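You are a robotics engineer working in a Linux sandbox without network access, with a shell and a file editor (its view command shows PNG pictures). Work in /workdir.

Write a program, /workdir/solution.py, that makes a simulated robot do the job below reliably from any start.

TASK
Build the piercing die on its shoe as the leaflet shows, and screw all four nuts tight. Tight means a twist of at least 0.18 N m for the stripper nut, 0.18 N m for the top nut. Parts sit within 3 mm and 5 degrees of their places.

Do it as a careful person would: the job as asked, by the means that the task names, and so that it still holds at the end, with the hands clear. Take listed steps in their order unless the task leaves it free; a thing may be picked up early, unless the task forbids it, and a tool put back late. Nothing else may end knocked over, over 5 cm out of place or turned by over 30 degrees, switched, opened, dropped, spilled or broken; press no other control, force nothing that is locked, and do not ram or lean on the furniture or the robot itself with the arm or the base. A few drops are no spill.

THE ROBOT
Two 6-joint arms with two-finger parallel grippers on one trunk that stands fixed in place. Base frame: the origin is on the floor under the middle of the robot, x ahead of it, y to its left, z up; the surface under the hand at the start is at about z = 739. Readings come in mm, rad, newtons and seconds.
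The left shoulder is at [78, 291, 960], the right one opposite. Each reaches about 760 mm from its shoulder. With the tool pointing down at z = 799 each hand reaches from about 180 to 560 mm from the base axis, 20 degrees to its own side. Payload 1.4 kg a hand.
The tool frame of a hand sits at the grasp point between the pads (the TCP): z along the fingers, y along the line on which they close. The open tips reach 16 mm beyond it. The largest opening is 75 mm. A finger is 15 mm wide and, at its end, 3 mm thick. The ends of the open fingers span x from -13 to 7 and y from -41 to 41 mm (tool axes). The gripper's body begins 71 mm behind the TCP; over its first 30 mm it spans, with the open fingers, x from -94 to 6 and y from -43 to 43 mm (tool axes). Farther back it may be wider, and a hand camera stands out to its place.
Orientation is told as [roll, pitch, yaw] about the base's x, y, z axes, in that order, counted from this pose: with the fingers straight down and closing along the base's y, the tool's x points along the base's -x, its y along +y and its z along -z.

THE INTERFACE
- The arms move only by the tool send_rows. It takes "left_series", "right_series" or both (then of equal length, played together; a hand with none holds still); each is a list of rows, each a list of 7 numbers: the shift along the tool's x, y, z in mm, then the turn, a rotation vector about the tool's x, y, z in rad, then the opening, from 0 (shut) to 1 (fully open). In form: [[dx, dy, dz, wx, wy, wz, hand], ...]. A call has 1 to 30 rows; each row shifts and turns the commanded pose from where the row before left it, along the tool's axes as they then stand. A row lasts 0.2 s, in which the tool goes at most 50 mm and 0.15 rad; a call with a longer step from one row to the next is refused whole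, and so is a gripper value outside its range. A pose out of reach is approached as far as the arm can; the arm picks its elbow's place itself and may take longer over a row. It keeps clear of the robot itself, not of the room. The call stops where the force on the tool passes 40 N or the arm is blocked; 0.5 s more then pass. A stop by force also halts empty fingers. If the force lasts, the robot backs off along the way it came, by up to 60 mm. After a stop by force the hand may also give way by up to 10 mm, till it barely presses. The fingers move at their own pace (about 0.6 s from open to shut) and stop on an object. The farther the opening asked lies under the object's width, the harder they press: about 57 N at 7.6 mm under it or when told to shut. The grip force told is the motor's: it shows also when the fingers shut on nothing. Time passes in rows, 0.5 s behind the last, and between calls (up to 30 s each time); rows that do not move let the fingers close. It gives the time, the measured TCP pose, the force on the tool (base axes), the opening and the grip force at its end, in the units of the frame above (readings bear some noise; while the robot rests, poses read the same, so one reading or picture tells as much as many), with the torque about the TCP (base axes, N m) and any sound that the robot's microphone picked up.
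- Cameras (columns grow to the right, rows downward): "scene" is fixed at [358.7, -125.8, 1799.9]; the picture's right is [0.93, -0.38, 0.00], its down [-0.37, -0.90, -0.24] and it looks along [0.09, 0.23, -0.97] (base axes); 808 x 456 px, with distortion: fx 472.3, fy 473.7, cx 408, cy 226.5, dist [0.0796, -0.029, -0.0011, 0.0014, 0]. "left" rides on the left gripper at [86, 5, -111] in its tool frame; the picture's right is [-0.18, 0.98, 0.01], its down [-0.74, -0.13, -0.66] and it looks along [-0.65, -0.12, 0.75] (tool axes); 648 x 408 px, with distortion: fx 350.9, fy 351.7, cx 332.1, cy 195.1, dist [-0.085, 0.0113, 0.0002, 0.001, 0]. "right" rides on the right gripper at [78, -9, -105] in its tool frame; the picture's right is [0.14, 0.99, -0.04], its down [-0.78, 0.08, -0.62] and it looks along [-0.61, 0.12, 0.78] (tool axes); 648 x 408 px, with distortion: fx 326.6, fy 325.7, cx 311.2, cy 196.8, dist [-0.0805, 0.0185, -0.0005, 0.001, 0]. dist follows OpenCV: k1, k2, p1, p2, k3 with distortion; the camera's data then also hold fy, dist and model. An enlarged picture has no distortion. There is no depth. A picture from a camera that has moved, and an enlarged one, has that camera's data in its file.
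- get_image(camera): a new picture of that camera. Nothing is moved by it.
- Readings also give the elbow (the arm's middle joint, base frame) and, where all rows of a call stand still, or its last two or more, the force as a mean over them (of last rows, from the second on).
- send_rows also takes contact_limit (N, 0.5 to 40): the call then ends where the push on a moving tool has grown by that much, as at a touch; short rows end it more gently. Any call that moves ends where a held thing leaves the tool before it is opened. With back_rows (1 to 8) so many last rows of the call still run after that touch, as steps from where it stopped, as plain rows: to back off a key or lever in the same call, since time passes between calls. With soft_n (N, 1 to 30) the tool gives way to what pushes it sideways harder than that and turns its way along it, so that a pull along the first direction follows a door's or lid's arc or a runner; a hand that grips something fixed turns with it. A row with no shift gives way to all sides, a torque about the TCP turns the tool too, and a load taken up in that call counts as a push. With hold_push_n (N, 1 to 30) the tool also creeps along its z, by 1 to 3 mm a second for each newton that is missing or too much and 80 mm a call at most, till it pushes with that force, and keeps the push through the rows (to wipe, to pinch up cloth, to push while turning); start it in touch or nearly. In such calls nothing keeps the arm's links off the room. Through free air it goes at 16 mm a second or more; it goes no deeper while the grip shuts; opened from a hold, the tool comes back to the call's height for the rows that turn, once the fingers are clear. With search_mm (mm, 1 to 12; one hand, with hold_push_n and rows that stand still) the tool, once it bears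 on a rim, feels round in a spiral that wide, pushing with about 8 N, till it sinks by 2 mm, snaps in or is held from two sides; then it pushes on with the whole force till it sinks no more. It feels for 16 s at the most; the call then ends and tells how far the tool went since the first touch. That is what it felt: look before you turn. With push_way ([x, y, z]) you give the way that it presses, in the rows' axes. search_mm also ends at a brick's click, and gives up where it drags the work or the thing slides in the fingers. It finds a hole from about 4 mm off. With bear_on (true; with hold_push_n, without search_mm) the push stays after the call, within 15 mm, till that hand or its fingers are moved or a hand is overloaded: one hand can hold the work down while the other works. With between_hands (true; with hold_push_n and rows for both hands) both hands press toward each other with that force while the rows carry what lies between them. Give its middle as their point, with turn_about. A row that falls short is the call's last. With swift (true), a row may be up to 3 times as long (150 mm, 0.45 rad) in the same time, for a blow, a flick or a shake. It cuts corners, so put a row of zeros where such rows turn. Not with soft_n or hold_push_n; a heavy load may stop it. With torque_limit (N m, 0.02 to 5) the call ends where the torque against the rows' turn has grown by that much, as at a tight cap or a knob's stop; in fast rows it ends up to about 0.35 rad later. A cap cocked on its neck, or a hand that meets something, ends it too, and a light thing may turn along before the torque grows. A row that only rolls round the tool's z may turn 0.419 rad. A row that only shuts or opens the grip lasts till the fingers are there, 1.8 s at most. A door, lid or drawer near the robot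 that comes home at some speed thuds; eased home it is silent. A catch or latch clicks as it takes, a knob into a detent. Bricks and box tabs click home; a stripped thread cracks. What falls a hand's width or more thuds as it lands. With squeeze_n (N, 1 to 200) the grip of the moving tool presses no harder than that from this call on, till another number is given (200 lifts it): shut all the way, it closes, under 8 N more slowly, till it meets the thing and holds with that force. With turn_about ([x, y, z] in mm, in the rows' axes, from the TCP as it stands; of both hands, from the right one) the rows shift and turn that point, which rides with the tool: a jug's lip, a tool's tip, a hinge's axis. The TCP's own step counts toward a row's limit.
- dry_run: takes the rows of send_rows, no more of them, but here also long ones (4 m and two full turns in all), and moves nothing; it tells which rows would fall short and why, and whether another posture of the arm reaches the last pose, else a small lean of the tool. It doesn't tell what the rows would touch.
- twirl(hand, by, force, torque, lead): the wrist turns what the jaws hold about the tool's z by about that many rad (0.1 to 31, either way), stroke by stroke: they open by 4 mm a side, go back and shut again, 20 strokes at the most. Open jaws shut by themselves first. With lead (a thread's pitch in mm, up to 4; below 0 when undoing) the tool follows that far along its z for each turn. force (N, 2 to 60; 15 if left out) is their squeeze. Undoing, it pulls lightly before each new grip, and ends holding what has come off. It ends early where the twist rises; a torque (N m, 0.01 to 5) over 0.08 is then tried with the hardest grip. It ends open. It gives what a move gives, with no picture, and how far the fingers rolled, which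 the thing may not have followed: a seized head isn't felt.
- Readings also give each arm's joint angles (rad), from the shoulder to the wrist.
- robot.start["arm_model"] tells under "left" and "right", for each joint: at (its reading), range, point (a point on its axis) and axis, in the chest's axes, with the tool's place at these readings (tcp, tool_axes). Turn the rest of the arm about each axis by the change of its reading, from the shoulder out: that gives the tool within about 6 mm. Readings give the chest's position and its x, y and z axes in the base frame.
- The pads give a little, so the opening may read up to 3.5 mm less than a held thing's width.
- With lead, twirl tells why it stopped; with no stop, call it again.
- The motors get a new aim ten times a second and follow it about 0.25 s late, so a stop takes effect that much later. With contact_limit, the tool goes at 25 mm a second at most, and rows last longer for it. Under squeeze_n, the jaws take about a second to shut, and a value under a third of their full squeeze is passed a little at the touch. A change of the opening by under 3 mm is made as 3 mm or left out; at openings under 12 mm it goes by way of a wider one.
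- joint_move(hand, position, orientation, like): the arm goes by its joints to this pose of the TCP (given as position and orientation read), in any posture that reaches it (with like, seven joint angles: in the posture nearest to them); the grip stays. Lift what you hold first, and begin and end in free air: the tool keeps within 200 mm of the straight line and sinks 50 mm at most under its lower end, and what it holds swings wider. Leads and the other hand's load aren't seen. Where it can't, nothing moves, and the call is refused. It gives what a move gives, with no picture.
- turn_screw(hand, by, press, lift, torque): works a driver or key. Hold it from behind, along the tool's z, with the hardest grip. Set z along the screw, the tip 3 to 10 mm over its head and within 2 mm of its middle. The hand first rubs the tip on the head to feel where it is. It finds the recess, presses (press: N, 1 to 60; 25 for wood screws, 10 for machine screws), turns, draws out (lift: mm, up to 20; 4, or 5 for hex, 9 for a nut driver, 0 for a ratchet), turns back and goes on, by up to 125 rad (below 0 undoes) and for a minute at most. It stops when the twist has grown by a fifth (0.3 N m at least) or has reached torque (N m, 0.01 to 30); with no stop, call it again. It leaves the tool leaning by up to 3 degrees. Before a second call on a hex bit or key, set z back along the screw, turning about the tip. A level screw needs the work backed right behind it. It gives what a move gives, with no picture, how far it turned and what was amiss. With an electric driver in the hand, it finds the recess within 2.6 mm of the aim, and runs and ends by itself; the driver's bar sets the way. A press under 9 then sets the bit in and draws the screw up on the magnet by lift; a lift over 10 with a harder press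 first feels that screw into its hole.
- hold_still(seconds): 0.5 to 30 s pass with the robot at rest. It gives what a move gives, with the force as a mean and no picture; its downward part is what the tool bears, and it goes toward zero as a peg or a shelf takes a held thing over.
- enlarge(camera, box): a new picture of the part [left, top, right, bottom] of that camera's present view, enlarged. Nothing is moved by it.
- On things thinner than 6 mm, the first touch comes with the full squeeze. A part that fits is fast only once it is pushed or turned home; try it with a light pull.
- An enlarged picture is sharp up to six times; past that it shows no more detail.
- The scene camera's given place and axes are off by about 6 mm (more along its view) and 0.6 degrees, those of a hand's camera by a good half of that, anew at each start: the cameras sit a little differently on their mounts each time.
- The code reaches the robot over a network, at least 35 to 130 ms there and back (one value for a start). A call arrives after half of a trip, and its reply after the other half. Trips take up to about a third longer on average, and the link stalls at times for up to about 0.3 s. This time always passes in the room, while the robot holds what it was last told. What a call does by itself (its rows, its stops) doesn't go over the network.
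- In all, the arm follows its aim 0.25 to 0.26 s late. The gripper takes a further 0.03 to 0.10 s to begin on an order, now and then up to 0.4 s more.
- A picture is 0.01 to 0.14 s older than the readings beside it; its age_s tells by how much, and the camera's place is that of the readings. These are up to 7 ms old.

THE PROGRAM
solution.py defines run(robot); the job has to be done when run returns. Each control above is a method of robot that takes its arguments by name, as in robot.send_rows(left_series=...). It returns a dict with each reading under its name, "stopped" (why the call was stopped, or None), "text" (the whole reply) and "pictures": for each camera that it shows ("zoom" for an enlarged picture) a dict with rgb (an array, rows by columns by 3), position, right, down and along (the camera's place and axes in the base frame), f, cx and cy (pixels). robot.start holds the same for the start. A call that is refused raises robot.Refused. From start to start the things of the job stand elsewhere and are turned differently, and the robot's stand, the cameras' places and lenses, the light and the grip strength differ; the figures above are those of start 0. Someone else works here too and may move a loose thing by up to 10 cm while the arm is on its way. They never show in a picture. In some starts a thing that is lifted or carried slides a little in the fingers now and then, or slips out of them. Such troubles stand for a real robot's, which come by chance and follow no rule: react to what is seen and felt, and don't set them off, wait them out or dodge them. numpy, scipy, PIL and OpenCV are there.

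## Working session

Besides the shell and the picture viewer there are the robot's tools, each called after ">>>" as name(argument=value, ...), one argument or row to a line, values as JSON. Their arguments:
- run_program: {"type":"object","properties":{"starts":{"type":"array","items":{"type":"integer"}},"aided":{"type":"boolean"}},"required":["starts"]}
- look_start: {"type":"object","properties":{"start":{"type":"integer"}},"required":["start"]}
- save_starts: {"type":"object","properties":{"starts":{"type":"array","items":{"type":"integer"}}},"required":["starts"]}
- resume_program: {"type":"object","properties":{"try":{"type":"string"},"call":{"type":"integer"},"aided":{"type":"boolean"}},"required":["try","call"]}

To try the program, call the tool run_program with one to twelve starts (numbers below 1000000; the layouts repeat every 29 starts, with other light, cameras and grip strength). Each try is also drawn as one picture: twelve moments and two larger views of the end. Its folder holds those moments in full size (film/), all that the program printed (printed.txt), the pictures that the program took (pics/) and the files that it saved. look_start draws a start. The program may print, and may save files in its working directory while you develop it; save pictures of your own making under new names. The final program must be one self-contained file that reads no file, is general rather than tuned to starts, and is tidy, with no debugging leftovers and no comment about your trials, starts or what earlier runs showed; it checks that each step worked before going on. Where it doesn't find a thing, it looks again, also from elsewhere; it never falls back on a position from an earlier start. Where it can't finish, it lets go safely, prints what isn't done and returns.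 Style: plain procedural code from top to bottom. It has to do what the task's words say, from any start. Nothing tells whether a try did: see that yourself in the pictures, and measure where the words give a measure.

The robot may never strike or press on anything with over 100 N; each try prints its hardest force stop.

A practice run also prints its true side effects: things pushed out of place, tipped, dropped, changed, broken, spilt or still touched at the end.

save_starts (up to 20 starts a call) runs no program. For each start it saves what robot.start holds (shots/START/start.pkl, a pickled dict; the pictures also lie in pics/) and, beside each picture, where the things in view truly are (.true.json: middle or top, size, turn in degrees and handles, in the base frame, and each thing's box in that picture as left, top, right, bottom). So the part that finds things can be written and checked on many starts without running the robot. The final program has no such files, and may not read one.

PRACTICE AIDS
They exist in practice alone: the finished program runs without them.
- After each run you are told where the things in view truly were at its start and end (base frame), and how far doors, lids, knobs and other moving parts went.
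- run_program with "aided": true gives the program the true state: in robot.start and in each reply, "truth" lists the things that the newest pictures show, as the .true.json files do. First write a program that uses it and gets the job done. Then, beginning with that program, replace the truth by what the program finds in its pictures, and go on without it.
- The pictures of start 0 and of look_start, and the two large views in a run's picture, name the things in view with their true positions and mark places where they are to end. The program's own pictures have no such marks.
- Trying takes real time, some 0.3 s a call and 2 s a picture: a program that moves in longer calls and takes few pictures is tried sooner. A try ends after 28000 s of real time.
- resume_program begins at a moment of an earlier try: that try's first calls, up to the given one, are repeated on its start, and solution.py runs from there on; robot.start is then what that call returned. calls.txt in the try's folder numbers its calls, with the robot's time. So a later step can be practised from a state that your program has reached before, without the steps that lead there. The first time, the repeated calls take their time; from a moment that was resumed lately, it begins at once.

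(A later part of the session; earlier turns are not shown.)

```bash
cd /workdir && cat src/10_base.py src/20_parts.py src/30_arm.py
```

```text
"""Builds the piercing die on its shoe and screws its four nuts tight.

Lengths are in mm and angles in rad. A pose is a 4 x 4 matrix; the pose of a
part has its origin in the middle of the part's foot, with z up.
"""
from collections import namedtuple
from contextlib import suppress
from types import SimpleNamespace as Record

import cv2
import numpy as np

HANDS = ('left', 'right')
UP = np.array([0., 0., 1.])

world = Record()
arms = {}


class Unfinished(Exception):
    """A step that could not be done."""


class Missing(Exception):
    """A thing, given as the argument, is not where it should be."""


# ---------------------------------------------------------------- geometry

def rotation(vector):
    return cv2.Rodrigues(np.asarray(vector, float))[0]


def rotation_vector(pose):
    return cv2.Rodrigues(np.ascontiguousarray(pose[:3, :3]))[0].ravel()


def frame(place=(0, 0, 0), axes=np.eye(3)):
    pose = np.eye(4)
    pose[:3, :3], pose[:3, 3] = axes, place
    return pose


def upright(place, yaw=0.):
    return frame(place, rotation(yaw * UP))


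def inverse(pose):
    return np.linalg.inv(pose)


def carry(pose, points):
    return np.asarray(points, float) @ pose[:3, :3].T + pose[:3, 3]


def shifted(pose, shift):
    return frame(shift) @ pose


def turned(pose, vector, about=None):
    """The pose turned by a rotation vector about a point (its own origin if none is given)."""
    about = pose[:3, 3] if about is None else np.asarray(about, float)
    return frame(about, rotation(vector)) @ frame(-about) @ pose


def difference(start, end):
    """Shift and rotation vector from one pose to another, in the base's axes."""
    return np.r_[end[:3, 3] - start[:3, 3], rotation_vector(end[:3, :3] @ start[:3, :3].T)]


def stepped(pose, step):
    return shifted(turned(pose, step[3:]), step[:3])


def yaw_of(pose):
    return np.arctan2(-pose[0, 1], pose[1, 1])


def level(pose):
    return upright(pose[:3, 3], yaw_of(pose))


def lean_of(pose):
    return np.arccos(np.clip(pose[2, 2], -1, 1))


def wrapped(angle, period=2 * np.pi):
    return (angle + period / 2) % period - period / 2


def length(vectors):
    return np.linalg.norm(vectors, axis=-1)


def unit(vectors):
    return vectors / (length(vectors)[..., None] + 1e-12)


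def tool_axes(yaw, tilt):
    """Fingers down, camera behind them as seen along yaw, then tilted to point forward."""
    return rotation(yaw * UP) @ rotation([0, np.pi - tilt, 0])


# ------------------------------------------------------------------- parts
# Shapes at nominal size; the true size is measured as one factor, world.scale.
# A solid is an upright prism with rounded corners:
# (x, y, half length, half width, corner radius, foot, top, chamfer at the top).
# A hole is (x, y, diameter, height of its rim).
# A grip is (x, y, height of the finger tips, width, closing direction or None for any).
# A handle is a grip that serves only to bring a part nearer.
# A waist is (height, width) of the place where a part is taken if it has fallen over, by so many quarter turns at most.
# A plain shape shows no edges but its outline. A shape with a pitch is wound like a spring.
# A shape that dangles is held by so little that it swings between the pads at a light touch.

def rod(x, y, diameter, foot, top, chamfer=0.):
    return (x, y, diameter / 2, diameter / 2, diameter / 2, foot, top, chamfer)


def slab(long, wide, radius, foot, top):
    return (0, 0, long / 2, wide / 2, radius, foot, top, 0.)


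def hole_pair(x, diameter, height):
    return [(x, 0, diameter, height), (-x, 0, diameter, height)]


def shape(material, solids, holes=(), grips=(), handles=(), waist=None, turns=1, plain=False, pitch=0., dangles=False):
    return Record(material=material, solids=np.array(solids, float), holes=list(holes), grips=list(grips), handles=list(handles),
                  waist=waist, turns=turns if waist else 0, plain=plain, pitch=pitch, dangles=dangles,
                  circular=all(s[0] == s[1] == 0 and s[2] == s[3] == s[4] for s in solids),
                  top=max(s[6] for s in solids), radius=max(np.hypot(s[2] - s[4], s[3] - s[4]) + s[4] for s in solids))


ACROSS, ALONG = 0., np.pi / 2
SHAPES = {
    'shoe': shape('steel', [slab(172, 66, 8, 0, 22)] + [rod(x, 0, 5.9, 22, 48.3, 1.1) for x in (36, -36)]
                  + [rod(x, y, 5, 22, 29, 1.1) for x in (36, -36) for y in (15, -15)],
                  hole_pair(66, 14.6, 22) + hole_pair(12, 20.6, 22)),
    'die button': shape('brass', [rod(0, 0, 19.8, 0, 16)], [(0, 0, 8.6, 16)], [(0, 0, 10, 19.8, None)], waist=(9, 19.8)),
    'strip guide': shape('steel', [slab(16, 44, 1.5, 0, 11)], [(0, 0, 6.8, 11), (0, 15, 5.8, 11), (0, -15, 5.8, 11)],
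                         [(0, 0, 3.5, 44, ACROSS), (0, 0, 3.5, 16, ALONG)], waist=(6, 44)),
    'stripper plate': shape('copper', [slab(88, 44, 3, 0, 8)], hole_pair(36, 6.8, 8) + hole_pair(12, 8.6, 8),
                            [(0, 0, -2, 44, ACROSS), (0, 0, 3, 44, ACROSS)]),
    'stripper nut': shape('brass', [rod(0, 0, 23.4, 4, 14), rod(0, 0, 16, 0, 4)], [(0, 0, 6.8, 14)],
                          [(0, 0, 4.5, 23.6, None)], waist=(9, 23.6), turns=2),
    'guide pillar': shape('polished', [rod(0, 0, 13.8, 0, 92.2, .8)], [], [(0, 0, 48, 13.8, None)], waist=(62, 13.8), plain=True),
    'die spring': shape('red', [rod(0, 0, 23.8, 0, 50)], [], [(0, 0, 28, 24.6, None)], waist=(36, 24.6), plain=True, pitch=4.4),
    'punch plate': shape('steel', [slab(172, 50, 8, 0, 16)] + [rod(x, 0, 5.9, 16, 34, 1.1) for x in (36, -36)],
                         hole_pair(66, 14.6, 16) + hole_pair(12, 8.6, 16), [(0, 0, 3.5, 50, ACROSS)],
                         [(x, 0, 19.5, 5.9, None) for x in (36, -36)]),
    'headed punch': shape('polished', [rod(0, 0, 12.8, 54, 59), rod(0, 0, 7.8, 0, 54)], [], [(0, 0, 52.5, 12.8, None)],
                          waist=(56, 12.8), dangles=True),
    'backing plate': shape('blue', [slab(96, 38, 4, 0, 10.5), rod(0, 0, 18, 10.5, 20, 1)], hole_pair(36, 6.8, 10.5) + hole_pair(12, 14, 0),
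                           [(0, 0, 3.5, 38, ACROSS), (0, 0, 13.5, 18, None)], waist=(5, 38), turns=2),
    'top nut': shape('steel', [rod(0, 0, 25.4, 4, 14), rod(0, 0, 16, 0, 4)], [(0, 0, 6.8, 14)],
                     [(0, 0, 4.5, 25.6, None)], waist=(9, 25.6), turns=2),
    'pillar rack': shape('wood', [slab(103, 49.5, 2, 0, 28)] + [rod(x, 0, 13.8, 28, 100, 1.5) for x in (27, -27)]),
    'punch rack': shape('wood', [slab(95, 49.5, 2, 0, 28)] + [rod(x, 0, 7.8, 28, 62) for x in (25, -25)]
                        + [rod(x, 0, 12.8, 62, 67) for x in (25, -25)]),
    'rack': shape('wood', [slab(104, 50, 2, 0, 28.5)]),
    'stand': shape('steel', [slab(100, 56, 3, 0, 10)]),
}
RACKS = {'guide pillar': 'pillar rack', 'headed punch': 'punch rack'}
# Heights over the bench at which parts wait in their racks or on their stand.
PERCHES = {'guide pillar': 8, 'headed punch': 8, 'stripper plate': 16}
# Least and greatest shares of red over green and of green over blue.
TINTS = {'steel': ((-.08, -.075), (.07, .08)), 'polished': ((-.1, -.06), (.12, .15)), 'brass': ((-.06, .075), (.2, .4)),
         'copper': ((.035, .01), (.25, .23)), 'red': ((.09, -.1), (.6, .14)), 'blue': ((-.15, -.2), (.03, .035)),
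         'wood': ((-.03, 0), (.13, .16))}

# The leaflet's steps: the part, its places along the base part, the heights over the base part's foot at which it first
# touches and at which it is home, how far short of home the fingers have to let go, from how much higher it goes home
# all the same, the push that takes it there, and whether the other hand has to look on.
Step = namedtuple('Step', 'kind places base entry home short slack push watched')
STEPS = [Step('die button', (12, -12), 'shoe', 22, 14, 2.5, 1.7, 28, False),
         Step('strip guide', (36, -36), 'shoe', 48.3, 22, 0, 1.7, 10, False),
         Step('stripper plate', (0,), 'shoe', 48.3, 33, 0, 1.7, 10, False),
         Step('stripper nut', (36, -36), 'shoe', 48.3, 41, 0, 0, 6, True),
         Step('guide pillar', (66, -66), 'shoe', 22, 4, 0, 11.5, 10, True),
         Step('die spring', (66, -66), 'shoe', 96, 22, 0, 8, 8, False),
         Step('punch plate', (0,), 'shoe', 96, 72, 0, 3, 10, True),
         Step('headed punch', (12, -12), 'punch plate', 16, -37, 2.5, 33, 8, True),
         Step('backing plate', (0,), 'punch plate', 34, 16, 0, 1.7, 10, False),
         Step('top nut', (36, -36), 'punch plate', 34, 26.5, 0, 0, 6, True)]


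def new_thing(kind, pose):
    return Record(kind=kind, shape=SHAPES[kind], pose=pose, seat=None)


def solids_of(thing):
    return thing.shape.solids * world.scale


def middle_of(thing):
    return carry(thing.pose, thing.shape.top * world.scale / 2 * UP)


def box_corners(thing, margin=0.):
    long, wide = solids_of(thing)[:, 2:4].max(0)
    corners = carry(thing.pose, [(x, y, z) for x in (long, -long) for y in (wide, -wide) for z in (0, thing.shape.top * world.scale)])
    return corners + 1.4 * margin * unit((corners - middle_of(thing)) * [1, 1, 0])


def top_of(thing):
    return box_corners(thing)[:, 2].max()


def fitted(kind=None):
    return [thing for thing in world.things if thing.seat is not None and kind in (None, thing.kind)]


def loose(kind):
    return [thing for thing in world.things if thing.kind == kind and thing.seat is None]


def obstacles(*but):
    return [thing for thing in world.things if not any(thing is other for other in but)]

# -------------------------------------------------------------------- arms
# Joints: swing, shoulder, elbow (0 when straight), wrist pitch, wrist sway, wrist roll.
# The readings come from the motors; arm.offset is what the true joints have more than they.

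SHOULDERS = {'left': np.array([60., 300., 960.]), 'right': np.array([60., -300., 960.])}
SHOULDER_OFFSET, UPPER_ARM, FOREARM, WRIST_LINK, ELBOW_BEND = 20., 264., 252.3, 73.8, .2399
WRIST_IN_TOOL = np.array([-44., 0., -166.4])
LOWEST = np.array([-2.5, -1.5, .25, -1.52, -1.5, -2.04])
HIGHEST = np.array([2.5, 2.0, 2.75, 1.52, 1.5, 2.04])
JOINT_LAG = np.array([.0012, .0035, .001, .007, .008, .0095])
FULL_OPENING = 75.
TIP = np.array([1., 0., 16.])


def joints_of(hand, poses):
    """Inverse kinematics, also of stacked poses; out of reach the elbow comes out as 0."""
    x, y, z, place = (poses[..., :3, i] for i in range(4))
    wrist = place + WRIST_IN_TOOL[0] * x + WRIST_IN_TOOL[2] * z - SHOULDERS[hand]
    swing = np.arctan2(wrist[..., 1], wrist[..., 0])
    cos, sin = np.cos(swing), np.sin(swing)
    x_side, y_side, z_side = (axis[..., 1] * cos - axis[..., 0] * sin for axis in (x, y, z))
    pitch = np.arctan2(z[..., 0] * cos + z[..., 1] * sin, z[..., 2]) % (2 * np.pi)
    out = np.hypot(wrist[..., 0], wrist[..., 1]) - SHOULDER_OFFSET - WRIST_LINK * np.sin(pitch)
    high = wrist[..., 2] - WRIST_LINK * np.cos(pitch)
    elbow = np.arccos(np.clip((out ** 2 + high ** 2 - UPPER_ARM ** 2 - FOREARM ** 2) / (2 * UPPER_ARM * FOREARM), -1, 1))
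    shoulder = np.arctan2(out, high) - np.arctan2(FOREARM * np.sin(elbow), UPPER_ARM + FOREARM * np.cos(elbow))
    return np.stack([swing, shoulder, elbow, pitch - shoulder - elbow - ELBOW_BEND,
                     np.arcsin(np.clip(z_side, -1, 1)), np.arctan2(-x_side, y_side)], -1)


def kinematics(hand, joints):
    """The tool's pose at these joint angles, and its Jacobian."""
    swing, shoulder, elbow, bend, sway, roll = joints
    ahead, side = np.array([np.cos(swing), np.sin(swing), 0]), np.array([-np.sin(swing), np.cos(swing), 0])
    points = [SHOULDERS[hand], SHOULDERS[hand] + SHOULDER_OFFSET * ahead]
    for link, angle in ((UPPER_ARM, shoulder), (FOREARM, shoulder + elbow), (WRIST_LINK, shoulder + elbow + ELBOW_BEND + bend)):
        along = np.sin(angle) * ahead + np.cos(angle) * UP
        points.append(points[-1] + link * along)
    across = np.cos(angle) * ahead - np.sin(angle) * UP
    z = np.cos(sway) * along + np.sin(sway) * side
    level = np.cos(sway) * side - np.sin(sway) * along
    axes = np.array([np.cos(roll) * across - np.sin(roll) * level, np.cos(roll) * level + np.sin(roll) * across, z]).T
    pose = frame(points[-1] - axes @ WRIST_IN_TOOL, axes)
    hinges = np.array([UP, side, side, side, -across, -z])
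    return pose, np.hstack([np.cross(hinges, pose[:3, 3] - np.array(points + points[-1:])), hinges]).T


def joint_range(arm):
    """The true joint angles within which both they and the readings keep to the limits."""
    return LOWEST + np.maximum(arm.offset, 0), HIGHEST + np.minimum(arm.offset, 0)


def joint_margin(arm, poses):
    """How far the joint nearest to its limit is from it; for the elbow, 150 mm of reach count as 1."""
    joints, (low, high) = joints_of(arm.hand, poses), joint_range(arm)
    return np.minimum(np.minimum(joints - low, high - joints).min(-1), .43 * (joints[..., 2] ** 2 - low[2] ** 2))


def motor_pose(arm, pose):
    return kinematics(arm.hand, joints_of(arm.hand, pose) - arm.offset)[0]


def true_pose(arm, reading):
    return kinematics(arm.hand, joints_of(arm.hand, reading) + arm.offset)[0]


def take_readings(reply):
    for hand, arm in arms.items():
        roll, pitch, yaw = reply[hand + '_orientation']
        axes = rotation([0, 0, yaw]) @ rotation([0, pitch, 0]) @ rotation([roll, 0, 0]) @ np.diag([-1., 1., -1.])
        arm.reading = frame(reply[hand + '_position'], axes)
        arm.pose = true_pose(arm, arm.reading)
        arm.opening = reply[hand + '_opening']
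        arm.force = np.array(reply.get(hand + '_mean force', reply[hand + '_contact_force']))
        arm.torque = np.array(reply[hand + '_ft_torque'])
        if arm.held:
            arm.held.pose = arm.pose @ arm.hold


def row_to(arm, command):
    """The row that takes the robot's commanded pose to this one, in the tenths of a mm that it counts in."""
    step = inverse(arm.command) @ command
    row = np.r_[step[:3, 3].round(1), rotation_vector(step).round(5), arm.grip / FULL_OPENING]
    arm.command = arm.command @ frame(row[:3], rotation(row[3:6]))
    return row.tolist()


def play(arm, poses, rest=1, **limits):
    """Sends a row for each of these true poses, leading each joint by its friction, and then rows of rest."""
    joints = joints_of(arm.hand, arm.reading)
    rows = []
    for pose in poses:
        wanted = joints_of(arm.hand, pose) - arm.offset
        wanted += JOINT_LAG * np.clip((wanted - joints) / .001, -1, 1)
        joints = np.clip(joints, wanted - JOINT_LAG, wanted + JOINT_LAG)
        start = arm.command
        move = difference(start, kinematics(arm.hand, wanted)[0])
        count = 1 + int(max(length(move[:3]) / 49, length(move[3:]) / .149) / (3 if limits.get('swift') else 1))
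        rows += [row_to(arm, stepped(start, move * (i + 1) / count)) for i in range(count)]
        arm.aim = pose
    rows += [row_to(arm, arm.command)] * rest
    for first in range(0, len(rows), 30):
        reply = world.robot.send_rows(**{arm.hand + '_series': rows[first:first + 30]}, **limits)
        take_readings(reply)
        if reply['stopped'] or any('out of reach' in key for key in reply):
            arm.command, arm.aim = arm.reading, arm.pose
            break
    if arm.held and (arm.opening < .5 * arm.width or 'left the tool' in str(reply['stopped'])):
        thing, arm.held = arm.held, None
        raise Missing(thing)
    return reply


def gentle(count):
    """Shares of a way, row by row, with a gentle start and end."""
    speeds = np.minimum(1, .4 * np.minimum(np.arange(count) + 1, count - np.arange(count)))
    return np.cumsum(speeds) / speeds.sum()


def paced(path, step, turn):
    """Poses along a path of poses, at most a step and a turn apart."""
    moves = np.array([difference(a, b) for a, b in zip(path, path[1:])])
    marks = np.r_[0, np.cumsum(np.maximum(length(moves[:, :3]) / step, length(moves[:, 3:]) / turn) + 1e-9)]
    places = np.interp(gentle(int(np.ceil(marks[-1] + min(marks[-1], 1.5)))) * marks[-1], marks, np.arange(len(path)))
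    legs = np.minimum(places.astype(int), len(moves) - 1)
    return [stepped(path[leg], moves[leg] * (place - leg)) for leg, place in zip(legs, places)]


def glide(arm, goal, step=15., rest=1, **limits):
    """Moves the aim in a straight line."""
    return play(arm, paced([arm.aim, goal], step, .13), rest, **limits)


def set_grip(arm, opening, rest=3, **limits):
    arm.grip = float(np.clip(opening, 0, FULL_OPENING))
    play(arm, [], rest, **limits)


def within_reach(arm, pose):
    """The pose, pitched forward and drawn in as far as the joints ask for."""
    ahead = unit((pose[:3, 3] - SHOULDERS[arm.hand]) * [1, 1, 0])
    low, high = joint_range(arm)
    for _ in range(60):
        joints = joints_of(arm.hand, pose)
        if joints[2] > low[2] and joints[3] < high[3]:
            break
        pose = shifted(turned(pose, .015 * np.cross(ahead, UP)), -.5 * ahead)
    return kinematics(arm.hand, np.clip(joints, low, high))[0]


def travel(arm, goal):
    """Moves to a goal over everything that stands on the bench. Where the free hand ends off it, its command has drifted."""
    goal, arm.watching = within_reach(arm, goal), False
    for _ in range(4):
        play(arm, paced(free_path(arm, goal), 20 if arm.held else 40, .13))
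        drift, miss = difference(arm.aim, arm.pose), difference(goal, arm.pose)
        if length(arm.force) < 15:
            arm.command = stepped(arm.command, drift * max(.3, 1 - 5 / (length(drift[:3]) + 120 * length(drift[3:]) + .1)))
        if length(miss[:3]) < 14 and length(miss[3:]) < .1:
            return
        arm.aim = arm.pose
    raise Unfinished('the %s arm is held up on its way' % arm.hand)


def joint_line(arm, ends, step):
    """The poses that the tool passes when all joints turn evenly from one end to the other."""
    first, last = joints_of(arm.hand, np.array(ends))
    return np.array([kinematics(arm.hand, joints)[0] for joints in np.linspace(first, last, 3 + int(abs(last - first).max() / step))])


def free_path(arm, goal):
    """Poses on the way to a goal. A part is carried only as high as the things under it ask for, so that it cannot fall far."""
    ends, balls, things = np.array([within_reach(arm, arm.aim), goal]), body_points(arm), obstacles(arm.held)
    line = joint_line(arm, ends, .04)
    raised = lambda index, height: within_reach(arm, shifted(line[index], (height - line[index, 2, 3]) * UP))
    away = length(line[:, None, :3, 3] - ends[:, :3, 3]) + 60 * length(line[:, None, :3, 1] - ends[:, :3, 1])
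    margins = np.minimum((np.maximum(clearance(ends, balls, things) - 1, 6) + .5 * away).min(1), 20 if arm.held else 28)
    heights, low = np.maximum(line[:, 2, 3], ends[:, 2, 3].min()), np.arange(len(line))
    while len(low) and heights.max() < world.table + 330:
        lack = margins[low] - clearance(np.array([raised(index, heights[index]) for index in low]), balls, things)
        low = low[lack > 0]
        heights[low] += np.maximum(lack[lack > 0], 6)
    marks = np.r_[0, np.cumsum(length(np.diff(line[:, :2, 3], axis=0)))]
    heights = (heights - bool(arm.held) * np.maximum(abs(marks[:, None] - marks) - 15, 0)).max(1)
    up, down = ([raised(index, height) for height in np.arange(line[index, 2, 3], heights[index], 20)] for index in (0, -1))
    return [arm.aim] + up + [raised(*entry) for entry in enumerate(heights)] + down[::-1]


# -------------------------------------------------------------- collisions

# Sections of a finger: z, x of its front edge, thickness; its back is flat.
FINGER = np.array([[16, -4, 3.4], [6, -13, 5.2], [-11, -26, 8.2], [-54, -52, 25.5], [-71, -60, 25.5]])
FINGER_BACK = 6.5
TRUNK = np.array([slab(320, 900, 0, 800, 860)] + [rod(x, y, 115, 0, 995) for x, y, _ in SHOULDERS.values()])


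def hand_points(arm, opening, grain=3.):
    """Balls (x, y, z, radius) that cover the hand, in the tool's frame."""
    balls = []
    for z in np.r_[np.arange(16, -20, -.8 * grain), np.arange(-20, -70, -2 * grain)]:
        front, thick = (np.interp(-z, -FINGER[:, 0], FINGER[:, i]) for i in (1, 2))
        corners = np.array([(front, 0), (front, thick), (FINGER_BACK, thick), (FINGER_BACK, 0)])
        rim = [point for a, b in zip(corners, corners[1:])
               for point in np.linspace(a, b, 1 + int(length(b - a) / grain / (1.4 if z > -20 else 3)), endpoint=False)]
        balls += [(x, side * (opening / 2 + y), z, 0) for x, y in rim + [corners[-1]] for side in (1, -1)]
    balls += [(x, y, -76, 13) for x in (-80, -55, -30, -5) for y in (-36, -18, 0, 18, 36)]
    balls += [(-44, y, -112, 12) for y in (-90, -70, 70, 90)]
    eye = arm.mount[:3, 3] - 10 * arm.mount[:3, 2]
    balls += [(*eye, 25), (45, 0, -122, 18), (-44, 0, -120, 52), (*WRIST_IN_TOOL, 50)]
    return np.array(balls, float)


def body_points(arm):
    """Balls that cover the hand and what it holds."""
    balls = hand_points(arm, max(arm.opening, arm.grip), 8)
    if arm.held:
        long, wide, _, _, top = solids_of(arm.held)[0, 2:7]
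        faces = [(x, y, z) for x in np.linspace(-long, long, 7) for y in (-wide, 0, wide) for z in (0, top / 2, top)]
        balls = np.vstack([balls, np.c_[carry(arm.hold, faces), np.zeros(len(faces))]])
    return balls


def cover_of(thing):
    """A level pose and solids in its frame that cover a thing."""
    if lean_of(thing.pose) < .2:
        return level(thing.pose), solids_of(thing)
    pose = upright(middle_of(thing), yaw_of(thing.pose))
    long, wide, top = carry(inverse(pose), box_corners(thing)).max(0)
    return pose, np.array([slab(2 * long, 2 * wide, 0, 0, top)])


def beside(points, solid):
    """How far points lie outside a solid's outline."""
    x, y, long, wide, radius = solid[:5]
    past = abs(points[..., :2] - [x, y]) - [long - radius, wide - radius]
    return length(np.maximum(past, 0)) + np.minimum(past.max(-1), 0) - radius


def clearance(poses, balls, things, bench=True):
    """Least distance of the balls, at each of the tool's poses, from the trunk, the things and all that is under them."""
    points = (balls[:, :3] @ poses[:, :3, :3].transpose(0, 2, 1) + poses[:, None, :3, 3]).astype(np.float32)
    radii = np.broadcast_to(balls[:, 3], points.shape[:2])
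    room = points[..., 2] - world.table - radii if bench else np.full(radii.shape, 30.)
    for pose, solids in [(frame(), TRUNK)] + [cover_of(thing) for thing in things]:
        near = points[..., 2] - radii < pose[2, 3] + solids[:, 6].max() + 30
        extent = abs(pose[:2, :2]) @ (abs(solids[:, :2]) + solids[:, 2:4]).max(0)
        for axis in (0, 1):
            near &= abs(points[..., axis] - pose[axis, 3]) - radii < extent[axis] + 30
        if near.any():
            local = carry(inverse(pose), points[near])
            gap = room[near]
            for solid in solids:
                flat, high = beside(local, solid), local[:, 2] - solid[6]
                outside = np.hypot(np.maximum(flat, 0), np.maximum(high, 0))
                gap = np.minimum(gap, outside + np.minimum(np.maximum(flat, high), 0) - radii[near])
            room[near] = gap
    return room.min(1)


def trunk_room(arm, poses, opening):
    """How far the hand is from the trunk at each pose; the robot's own guard takes the fingers for wide open."""
    return clearance(poses, hand_points(arm, max(opening, 55), 8), [], bench=False)


def arm_gap(poses):
    """How far apart the two arms are as seen from above, with their tools at these poses (by hand)."""
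    discs = []
    for hand, pose in poses.items():
        balls = hand_points(arms[hand], FULL_OPENING, 30)
        forearm = np.linspace(carry(pose, WRIST_IN_TOOL), SHOULDERS[hand], 8)
        discs.append(np.vstack([np.c_[carry(pose, balls[:, :3])[:, :2], balls[:, 3]], np.c_[forearm[:, :2], np.full(8, 55)]]))
    return (length(discs[0][:, None, :2] - discs[1][:, :2]) - discs[0][:, None, 2] - discs[1][:, 2]).min()
```

```bash
cd /workdir && cat src/60_plan.py src/80_job.py
```

```text
# ---------------------------------------------------------- choosing grasps

TILTS = np.radians(np.arange(-45, 61, 5))
YAWS = np.radians(np.arange(0, 360, 10))
HALF_TURN = upright((0, 0, 0), np.pi)


def grasp_frames(grip):
    """The tool's poses in a part's frame for one of its grips, by yaw and tilt."""
    x, y, height, _, closing = grip
    yaws = YAWS if closing is None else [closing, closing + np.pi]
    tilted = np.array([frame(axes=tool_axes(0, tilt)) @ frame(-TIP - [6 * np.sin(tilt), 0, 0]) for tilt in TILTS])
    return np.array([upright(np.array([x, y, height]) * world.scale, yaw) for yaw in yaws])[:, None] @ tilted


def lies_on_die(thing):
    return beside(carry(inverse(world.shoe.pose), middle_of(thing)), solids_of(world.shoe)[0]) < 5


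def off_bench(points):
    """How far points lie outside the stretch of bench on which the parts were laid out."""
    return (points @ PRISM_FACES[:16].T - world.bench).max(-1)


def pose_costs(arm, poses, opening, rise, things):
    """How awkward each pose is, and the same one higher by rise; infinite where it cannot be taken."""
    margin = np.minimum(joint_margin(arm, poses), joint_margin(arm, shifted(poses, rise * UP)))
    room, far_room, overhang = np.zeros((3, *margin.shape))
    balls = hand_points(arm, opening)
    body, fingers = balls[balls[:, 3] > 0], balls[balls[:, 3] == 0]
    usable = (margin > .015) & (poses[..., 2, :3] @ TIP + poses[..., 2, 3] > world.table - .5)
    far_room[usable] = clearance(poses[usable], body, things)
    usable = far_room > 0
    room[usable] = clearance(shifted(poses[usable], 3 * UP), fingers, things, bench=False)
    points = body[:, :3] @ poses[usable][:, :3, :3].transpose(0, 2, 1) + poses[usable][:, None, :3, 3]
    overhang[usable] = ((off_bench(points) + body[:, 3] - .6 * (points[..., 2] - world.table)) * (points[..., 0] > 300)).max(1)
    costs = 6 * np.exp(-margin / .07) + 10 * np.exp(-room / 2.5) + 6 * np.exp(-far_room / 6) + np.clip(overhang / 15 - 3, 0, 4)
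    costs[usable] += np.maximum(25 - trunk_room(arm, poses[usable], opening), 0)
    return np.where(room > .5, costs + world.variety * world.chance.random(costs.shape), np.inf)


def shade_costs(arm, poses, place):
    """How badly the trunk hides a place from the hand's camera, at each pose."""
    eyes = (poses @ arm.mount)[..., :3, 3]
    depth = sum(hidden(eyes.reshape(-1, 3), place, [solid_hull(TRUNK[0], grow)]) for grow in (-8, 0, 8, 16))
    return 3 * depth.reshape(eyes.shape[:-1]) ** 2


def taking_costs(arm, poses, opening, rise, thing):
    return pose_costs(arm, poses, opening, rise, world.things) + shade_costs(arm, shifted(poses, 25 * UP), middle_of(thing))


def blind_costs(arm, poses, place, things):
    """How badly other things hide a place from the hand's camera, at each pose."""
    sights = unit((poses @ arm.mount)[..., :3, 3] - place).reshape(-1, 3)
    lines = np.array([frame(place, np.outer(sight, UP)) for sight in sights])
    room = clearance(lines, np.outer(np.arange(16, 90, 3), [0, 0, 1, 0]), things, bench=False)
    return np.clip(1.5 - room / 2, 0, 3).reshape(poses.shape[:-2])


def clockwise_room(costs):
    """How far the hand can turn clockwise from each yaw."""
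    free = np.array([np.roll(costs < 9, count, 0) for count in range(len(YAWS))])
    return np.cumprod(free, 0)[1:].sum(0) * YAWS[1]


def lift_for(thing):
    """How far a part is drawn straight up when it is taken."""
    return 37 if thing.kind in ('guide pillar', 'headed punch') else 15


def best_grasp(thing, goal, rise, fetching=False):
    """The hand and grasp with which a thing is best taken to a goal and lowered onto it by rise, or None."""
    best = None
    form = thing.shape
    for rank, grip in enumerate(form.grips + form.handles * fetching):
        frames = grasp_frames(grip)
        width = grip[3] * world.scale
        opening = min(FULL_OPENING, width + 18)
        for arm in arms.values():
            taking = taking_costs(arm, thing.pose @ frames, opening, lift_for(thing), thing) + min(rank, 1)
            taking += 6 * (TILTS - .1) ** 2 + world.variety * world.chance.random()
            if not fetching:
                steepness = unit((frames[0] @ arm.mount)[:, :3, 3])[:, 2]       # a flat view does not show the fit well
                taking += np.where(TILTS > -.2, np.exp((.55 - steepness) / .075), np.inf)
            for end in [] if np.isinf(taking).all() else [goal] if form.circular else [goal, goal @ HALF_TURN]:
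                giving = pose_costs(arm, end @ frames, width + 3, rise, obstacles(thing))
                if not fetching:
                    giving += blind_costs(arm, shifted(end @ frames, (rise - 12) * UP), end[:3, 3] + (rise - 12) * UP, obstacles(thing))
                if thing.kind.endswith('nut') and not fetching:
                    sweep = clockwise_room(giving)
                    giving = np.where(sweep > 1, giving + 8 * np.exp(-sweep), np.inf)
                total = giving + (taking.min(0) if form.circular else taking)
                give, tilt = np.unravel_index(total.argmin(), total.shape)
                hold = frames[taking[:, tilt].argmin() if form.circular else give, tilt]
                if total.min() < (best.cost if best else np.inf):
                    best = Record(cost=total.min(), arm=arm, thing=thing, frame=hold, width=width, opening=opening,
                                  goal=end @ frames[give, tilt] @ inverse(hold))
    return best


def best_strokes(nut):
    """The hand, its pose from the nut's foot and the sweep with which a nut is best turned."""
    grip = nut.shape.grips[0]
    frames = grasp_frames(grip)
    plans = []
    for arm in arms.values():
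        poses = shifted(frames, nut.pose[:3, 3] - 6 * UP)
        costs = pose_costs(arm, poses, grip[3] * world.scale + 9, 22, obstacles(nut))
        sweeps = clockwise_room(costs + 9 * (joint_margin(arm, shifted(poses, 22 * UP)) < .05))
        worth = sweeps - 3 * (TILTS - .15) ** 2
        best = np.unravel_index(worth.argmax(), worth.shape)
        plans.append(Record(worth=worth[best], arm=arm, frame=frames[best], sweep=sweeps[best]))
    return max(plans, key=lambda plan: plan.worth)


def best_lookout(arm, worker, place):
    """A pose from which a free hand sees a place across the working hand's line of sight, well clear of that arm; or None."""
    stations = np.array([(tilt, height) for tilt in (.3, .45, .6, .75) for height in (110, 150, 190, 230)])
    poses = np.array([upright(place, yaw) for yaw in YAWS])[:, None] @ [viewpoint(arm, np.zeros(3), 0, *station) for station in stations]
    turns = abs(wrapped(YAWS - yaw_of(worker.pose)))
    costs = pose_costs(arm, poses, FULL_OPENING, 0, world.things) + 5 * (turns[:, None] - 1.4) ** 2 + 8 * (stations[:, 0] - .7) ** 2
    costs += length(poses[..., :3, 3] - place) / 80 + np.maximum(220 - poses[..., 0, 3], 0) / 20
    for index in np.argsort(costs, None)[:np.isfinite(costs).sum()]:
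        pose = poses.reshape(-1, 4, 4)[index]
        if all(arm_gap({arm.hand: passed, worker.hand: worker.pose}) > 45 for passed in joint_line(arm, [pose, arm.aim], .2)):
            return pose


def free_spots(thing, radius=0.):
    """Upright poses on the bench at which a thing, or a disc of that radius, keeps clear of all others, and their room."""
    long, wide, corner = np.maximum(solids_of(thing)[0, 2:5], radius)
    places = np.array([(x, y, world.table) for x in range(280, 560, 20) for y in range(-340, 350, 20)])
    places = places[off_bench(places) < 10 - long / 3]
    poses = np.array([upright(place, yaw) for place in places for yaw in YAWS[:1 if thing.shape.circular or radius else 18:3]])
    rim = np.vstack([outline(0, 0, long * part, wide * part, corner * part, 0, 8)[0] for part in (1, .5)])
    room = clearance(poses, np.c_[rim, np.zeros(len(rim))], obstacles(thing), bench=False)
    return poses[room > 8], room[room > 8]


def best_spot(arm):
    """Where the held part is best put down."""
    spots, room = free_spots(arm.held)
    turns = np.array([upright((0, 0, 0), yaw) for yaw in YAWS[::6 if arm.held.shape.circular else 18]])
    poses = spots[:, None] @ turns
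    costs = pose_costs(arm, poses @ inverse(arm.hold), arm.width + 18, 15, obstacles(arm.held))
    costs += ((length(spots[:, :2, 3] - [370, 0]) - 6 * room) / 50)[:, None]
    if np.isinf(costs).all():
        raise Unfinished('there is no room to put the %s down' % arm.held.kind)
    return poses[np.unravel_index(costs.argmin(), costs.shape)]


def best_relay(thing, goal, rise):
    """A grasp that takes a thing to a free spot from which it can be taken to its goal, or None."""
    spots, room = free_spots(thing)
    costs = length(spots[:, :2, 3] - [370, 0]) - 6 * room + 40 * abs(spots[:, 1, 0])
    start, best = thing.pose, None
    for _ in range(25):
        if not np.isfinite(costs).any() or best and best.cost < 14:
            break
        spot = spots[costs.argmin()]
        costs[(length(spots[:, :2, 3] - spot[:2, 3]) < 50) & (spots[:, 0, 0] == spot[0, 0])] = np.inf
        first = best_grasp(thing, spot, 15, True)
        thing.pose = spot
        second = first and best_grasp(thing, goal, rise)
        thing.pose = start
        if second and (not best or first.cost + second.cost < best.cost):
            first.cost += second.cost
            best = first
    return best


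def best_tumble(thing, goal, rise):
    """A grasp that gives a fallen part a quarter turn toward upright, or else takes it to where that can be done; or None.
    A part that dangles would not stand on the bench, so that grasp takes it straight to its goal.
    A plate that is upside down is set on its end beyond its balance, so that it tips onto its foot.
    """
    waist, width, long = np.r_[thing.shape.waist, thing.shape.solids[0, 2]] * world.scale
    tall, upside_down, straight = thing.shape.top > 30, lean_of(thing.pose) > 2.4, thing.shape.dangles
    tips = upside_down and not thing.shape.circular
    opening = min(FULL_OPENING, width + 18)
    point = carry(thing.pose, waist * UP)
    height = point[2] - box_corners(thing)[:, 2].min()
    frames = shifted(grasp_frames((0, 0, 0, 0, 0))[0], -min(width / 3, waist, height - 2.5) * UP)
    yaws = YAWS if upside_down and not tips else yaw_of(thing.pose) + np.array([0, np.pi])
    takes = np.array([upright(point, yaw) for yaw in yaws])[:, None] @ frames
    spots = np.array([spot @ upright((0, 0, 0), yaw) for spot in free_spots(thing, max(15 + waist / 2, long))[0][::3] for yaw in YAWS[::3]])
    ends = np.array([upright(goal[:3, 3] + 8 * UP, yaw) for yaw in YAWS]) if straight else spots
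    stands = np.array([frame([.75 * long * tips * np.sign(tilt), 0, max(waist, long * upside_down) + 3]) for tilt in TILTS])
    gives = ends[:, None] @ stands @ frames
    moves = shifted(spots[:, None] @ frames, (height + 3) * UP)
    leans = np.arctan2(thing.pose[0, 2] * np.cos(yaws) + thing.pose[1, 2] * np.sin(yaws), thing.pose[2, 2])
    left = abs(abs(wrapped(leans[:, None, None] + TILTS[:, None] - TILTS)) - upside_down * np.pi / 2 + tips * .22)
    left = np.where(left < (.05 if tall or tips else .28 if upside_down else .45), 12 * left + 16 * np.maximum(TILTS[:, None], 0) ** 2, np.inf)
    if straight:
        left += np.where(TILTS > 0, 30 * TILTS, np.inf)
    giving, moving = ([pose_costs(arm, poses, opening, way, obstacles(thing)) + length(poses[..., :2, 3] - [400, 0]) / 100
                       for arm in arms.values()] for poses, way in ((gives, rise if straight else 15), (moves, 15)))
    later = np.min([(there[:, :, None] + after.min(0) + left[:, None]).min((2, 3)) for there, after in zip(moving, giving)], 0)
    later = np.minimum(later, np.roll(later[::-1].reshape(len(yaws), -1, 12), 6, 2).reshape(later.shape))       # or from its other end
    plans = []
    for arm, there, after in zip(arms.values(), moving, giving):
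        taking = taking_costs(arm, takes, opening, 15, thing)
        total = taking[:, :, None] + after.min(0) + left
        yaw, first, last = np.unravel_index(total.argmin(), total.shape)
        plans.append((total.min(), arm, takes[yaw, first], gives[after[:, last].argmin(), last], straight))
        total = taking[:, None] + there + later[:, :, None] + 6 * TILTS ** 2 + 5
        yaw, spot, tilt = np.unravel_index(total.argmin(), total.shape)
        plans.append((total.min(), arm, takes[yaw, tilt], moves[spot, tilt], False))
    cost, arm, take, give, final = min(plans, key=lambda plan: plan[0])
    if np.isfinite(cost):
        end = give @ inverse(take) @ thing.pose
        return Record(cost=cost, arm=arm, thing=thing, frame=inverse(thing.pose) @ take, width=width, opening=opening, final=final,
                      start=thing.pose, goal=upright(goal[:3, 3], yaw_of(end)) if final else end)


def best_righting(thing, goal, rise):
    """The best tumble for a fallen part, or None. A plain part may be stood on either end."""
    tumbles = []
    for _ in range(1 + thing.shape.plain if thing.shape.waist else 0):
        thing.pose = turned(thing.pose, np.pi * thing.shape.plain * UP, middle_of(thing))
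        tumbles.append(best_tumble(thing, goal, rise))
    best = min(filter(None, tumbles), key=lambda tumble: tumble.cost, default=None)
    if best:
        thing.pose = best.start
    return best

# ----------------------------------------------------------------- the job

# A step fails, or a picture shows too little to reckon with.
MISHAPS = (Unfinished, cv2.error, np.linalg.LinAlgError, ValueError, IndexError)


def shift_part(grasp):
    grip_part(grasp)
    lift_part(grasp.arm)
    set_down(grasp.arm, grasp.goal)


def choose_grasp(kind, goal, rise):
    """The best grasp on a loose part of a kind; one that has fallen over is first stood up, one that lies awkwardly brought nearer."""
    for thing in loose(kind):
        if lean_of(thing.pose) > (.6 if thing.shape.waist else .9):
            tumble = best_righting(thing, goal, rise)
            if not tumble:
                world.things = obstacles(thing)
                raise Unfinished('a fallen %s cannot be stood up' % kind)
            if tumble.final:
                return tumble
            shift_part(tumble)
            raise Missing(thing)
    for _ in range(3):
        things = list(filter(lies_on_die, loose(kind))) or loose(kind)
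        grasps = [grasp for grasp in (best_grasp(thing, goal, rise) for thing in things) if grasp]
        best = min(grasps, key=lambda grasp: grasp.cost, default=None)
        if best and best.cost < 9 + world.variety:
            break
        relays = [grasp for grasp in (best_relay(thing, goal, rise) for thing in things) if grasp]
        relay = min(relays, key=lambda grasp: grasp.cost, default=None)
        if not relay or best and best.cost < relay.cost + (10 if kind in RACKS else 3):
            break
        shift_part(relay)
        best = None
    if not best:
        raise Unfinished('no %s can be reached' % kind)
    return best


def place_part(step, base, home, entry):
    """Takes a part to its place on the die and lets go; gives the hand, the part and its seat."""
    grasp = choose_grasp(step.kind, shifted(level(base.pose) @ home, step.short * UP), entry - step.short + 14)
    arm, thing, goal = grasp.arm, grasp.thing, inverse(level(base.pose)) @ grasp.goal
    grip_part(grasp)
    try:
        (start_nut if step.kind.endswith('nut') else insert)(arm, base, goal, entry - step.short, step)
        let_go(arm)
        if step.short:
            press_on_top(arm, thing, base.pose @ goal, step.push)
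    except Missing:
        if length(difference(thing.pose, base.pose @ goal)[:2]) > 10:
            raise
        let_go(arm)
    rise_clear(arm)
    return arm, thing, shifted(goal, -step.short * UP)


def fit_part(step, place):
    """Puts a part in its place, screws it tight if it is a nut, and checks that it is home."""
    base, nut = fitted(step.base)[0], step.kind.endswith('nut')
    home = frame(np.array([place, 0, step.home]) * world.scale)
    entry = (step.entry - step.home) * world.scale
    started = nut and nut_on_stud(step.kind, base, home)
    arm, thing, seat = (None, started, home) if started else place_part(step, base, home, entry)
    if nut:
        arm = screw_down(thing, base, seat, entry)
    inspect(arm, thing, base, seat, entry)
    thing.seat = base.seat @ seat


def empty_hands():
    for arm in arms.values():
        if arm.held:
            set_down(arm, best_spot(arm))


def build(step, place):
    """Fits a part, seeking it when it is lost and trying in other ways when that fails."""
    lost, failures, trouble = None, 0, Unfinished('the %s keeps getting lost' % step.kind)
    for _ in range(24):
        world.variety = min(2. * failures, 4.)
        try:
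            empty_hands()
            if lost and lies_on_die(lost):
                find_die(fitted(step.base)[0])
            if lacking(step.kind) and (lost or not loose(step.kind)):
                seek(step.kind, lost)
            lost = None
            return fit_part(step._replace(push=28) if failures >= 2 and step.slack else step, place)
        except Missing as missing:
            lost = missing.args[0]
            world.things = obstacles(lost)
            failures += .2
            print('A %s is no longer where it was; seeking it.' % lost.kind)
        except MISHAPS as failure:
            trouble, failures = Unfinished(failure), failures + 1
            if failures > 5:
                break
            print('Trying again, because %s.' % failure)
    raise trouble


def run(robot):
    start_up(robot)
    try:
        get_bearings()
        survey()
        for step in STEPS:
            base = fitted(step.base)[0]
            for place in sorted(step.places, key=lambda x: -carry(base.pose, [x, 0, 0])[0]):
                build(step, place)
                print('Fitted: %s.' % step.kind)
        print('The die is built and its four nuts are tight.')
    except MISHAPS + (robot.Refused,) as trouble:
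        left = ['%d x %s' % (len(step.places) - len(fitted(step.kind)), step.kind) for step in STEPS if len(fitted(step.kind)) < len(step.places)]
        print('Stopped because %s. Not fitted: %s.' % (trouble, ', '.join(left)))
    with suppress(Missing, robot.Refused, *MISHAPS):
        empty_hands()
    for arm in arms.values():
        with suppress(Missing, robot.Refused, *MISHAPS):
            park(arm)
```

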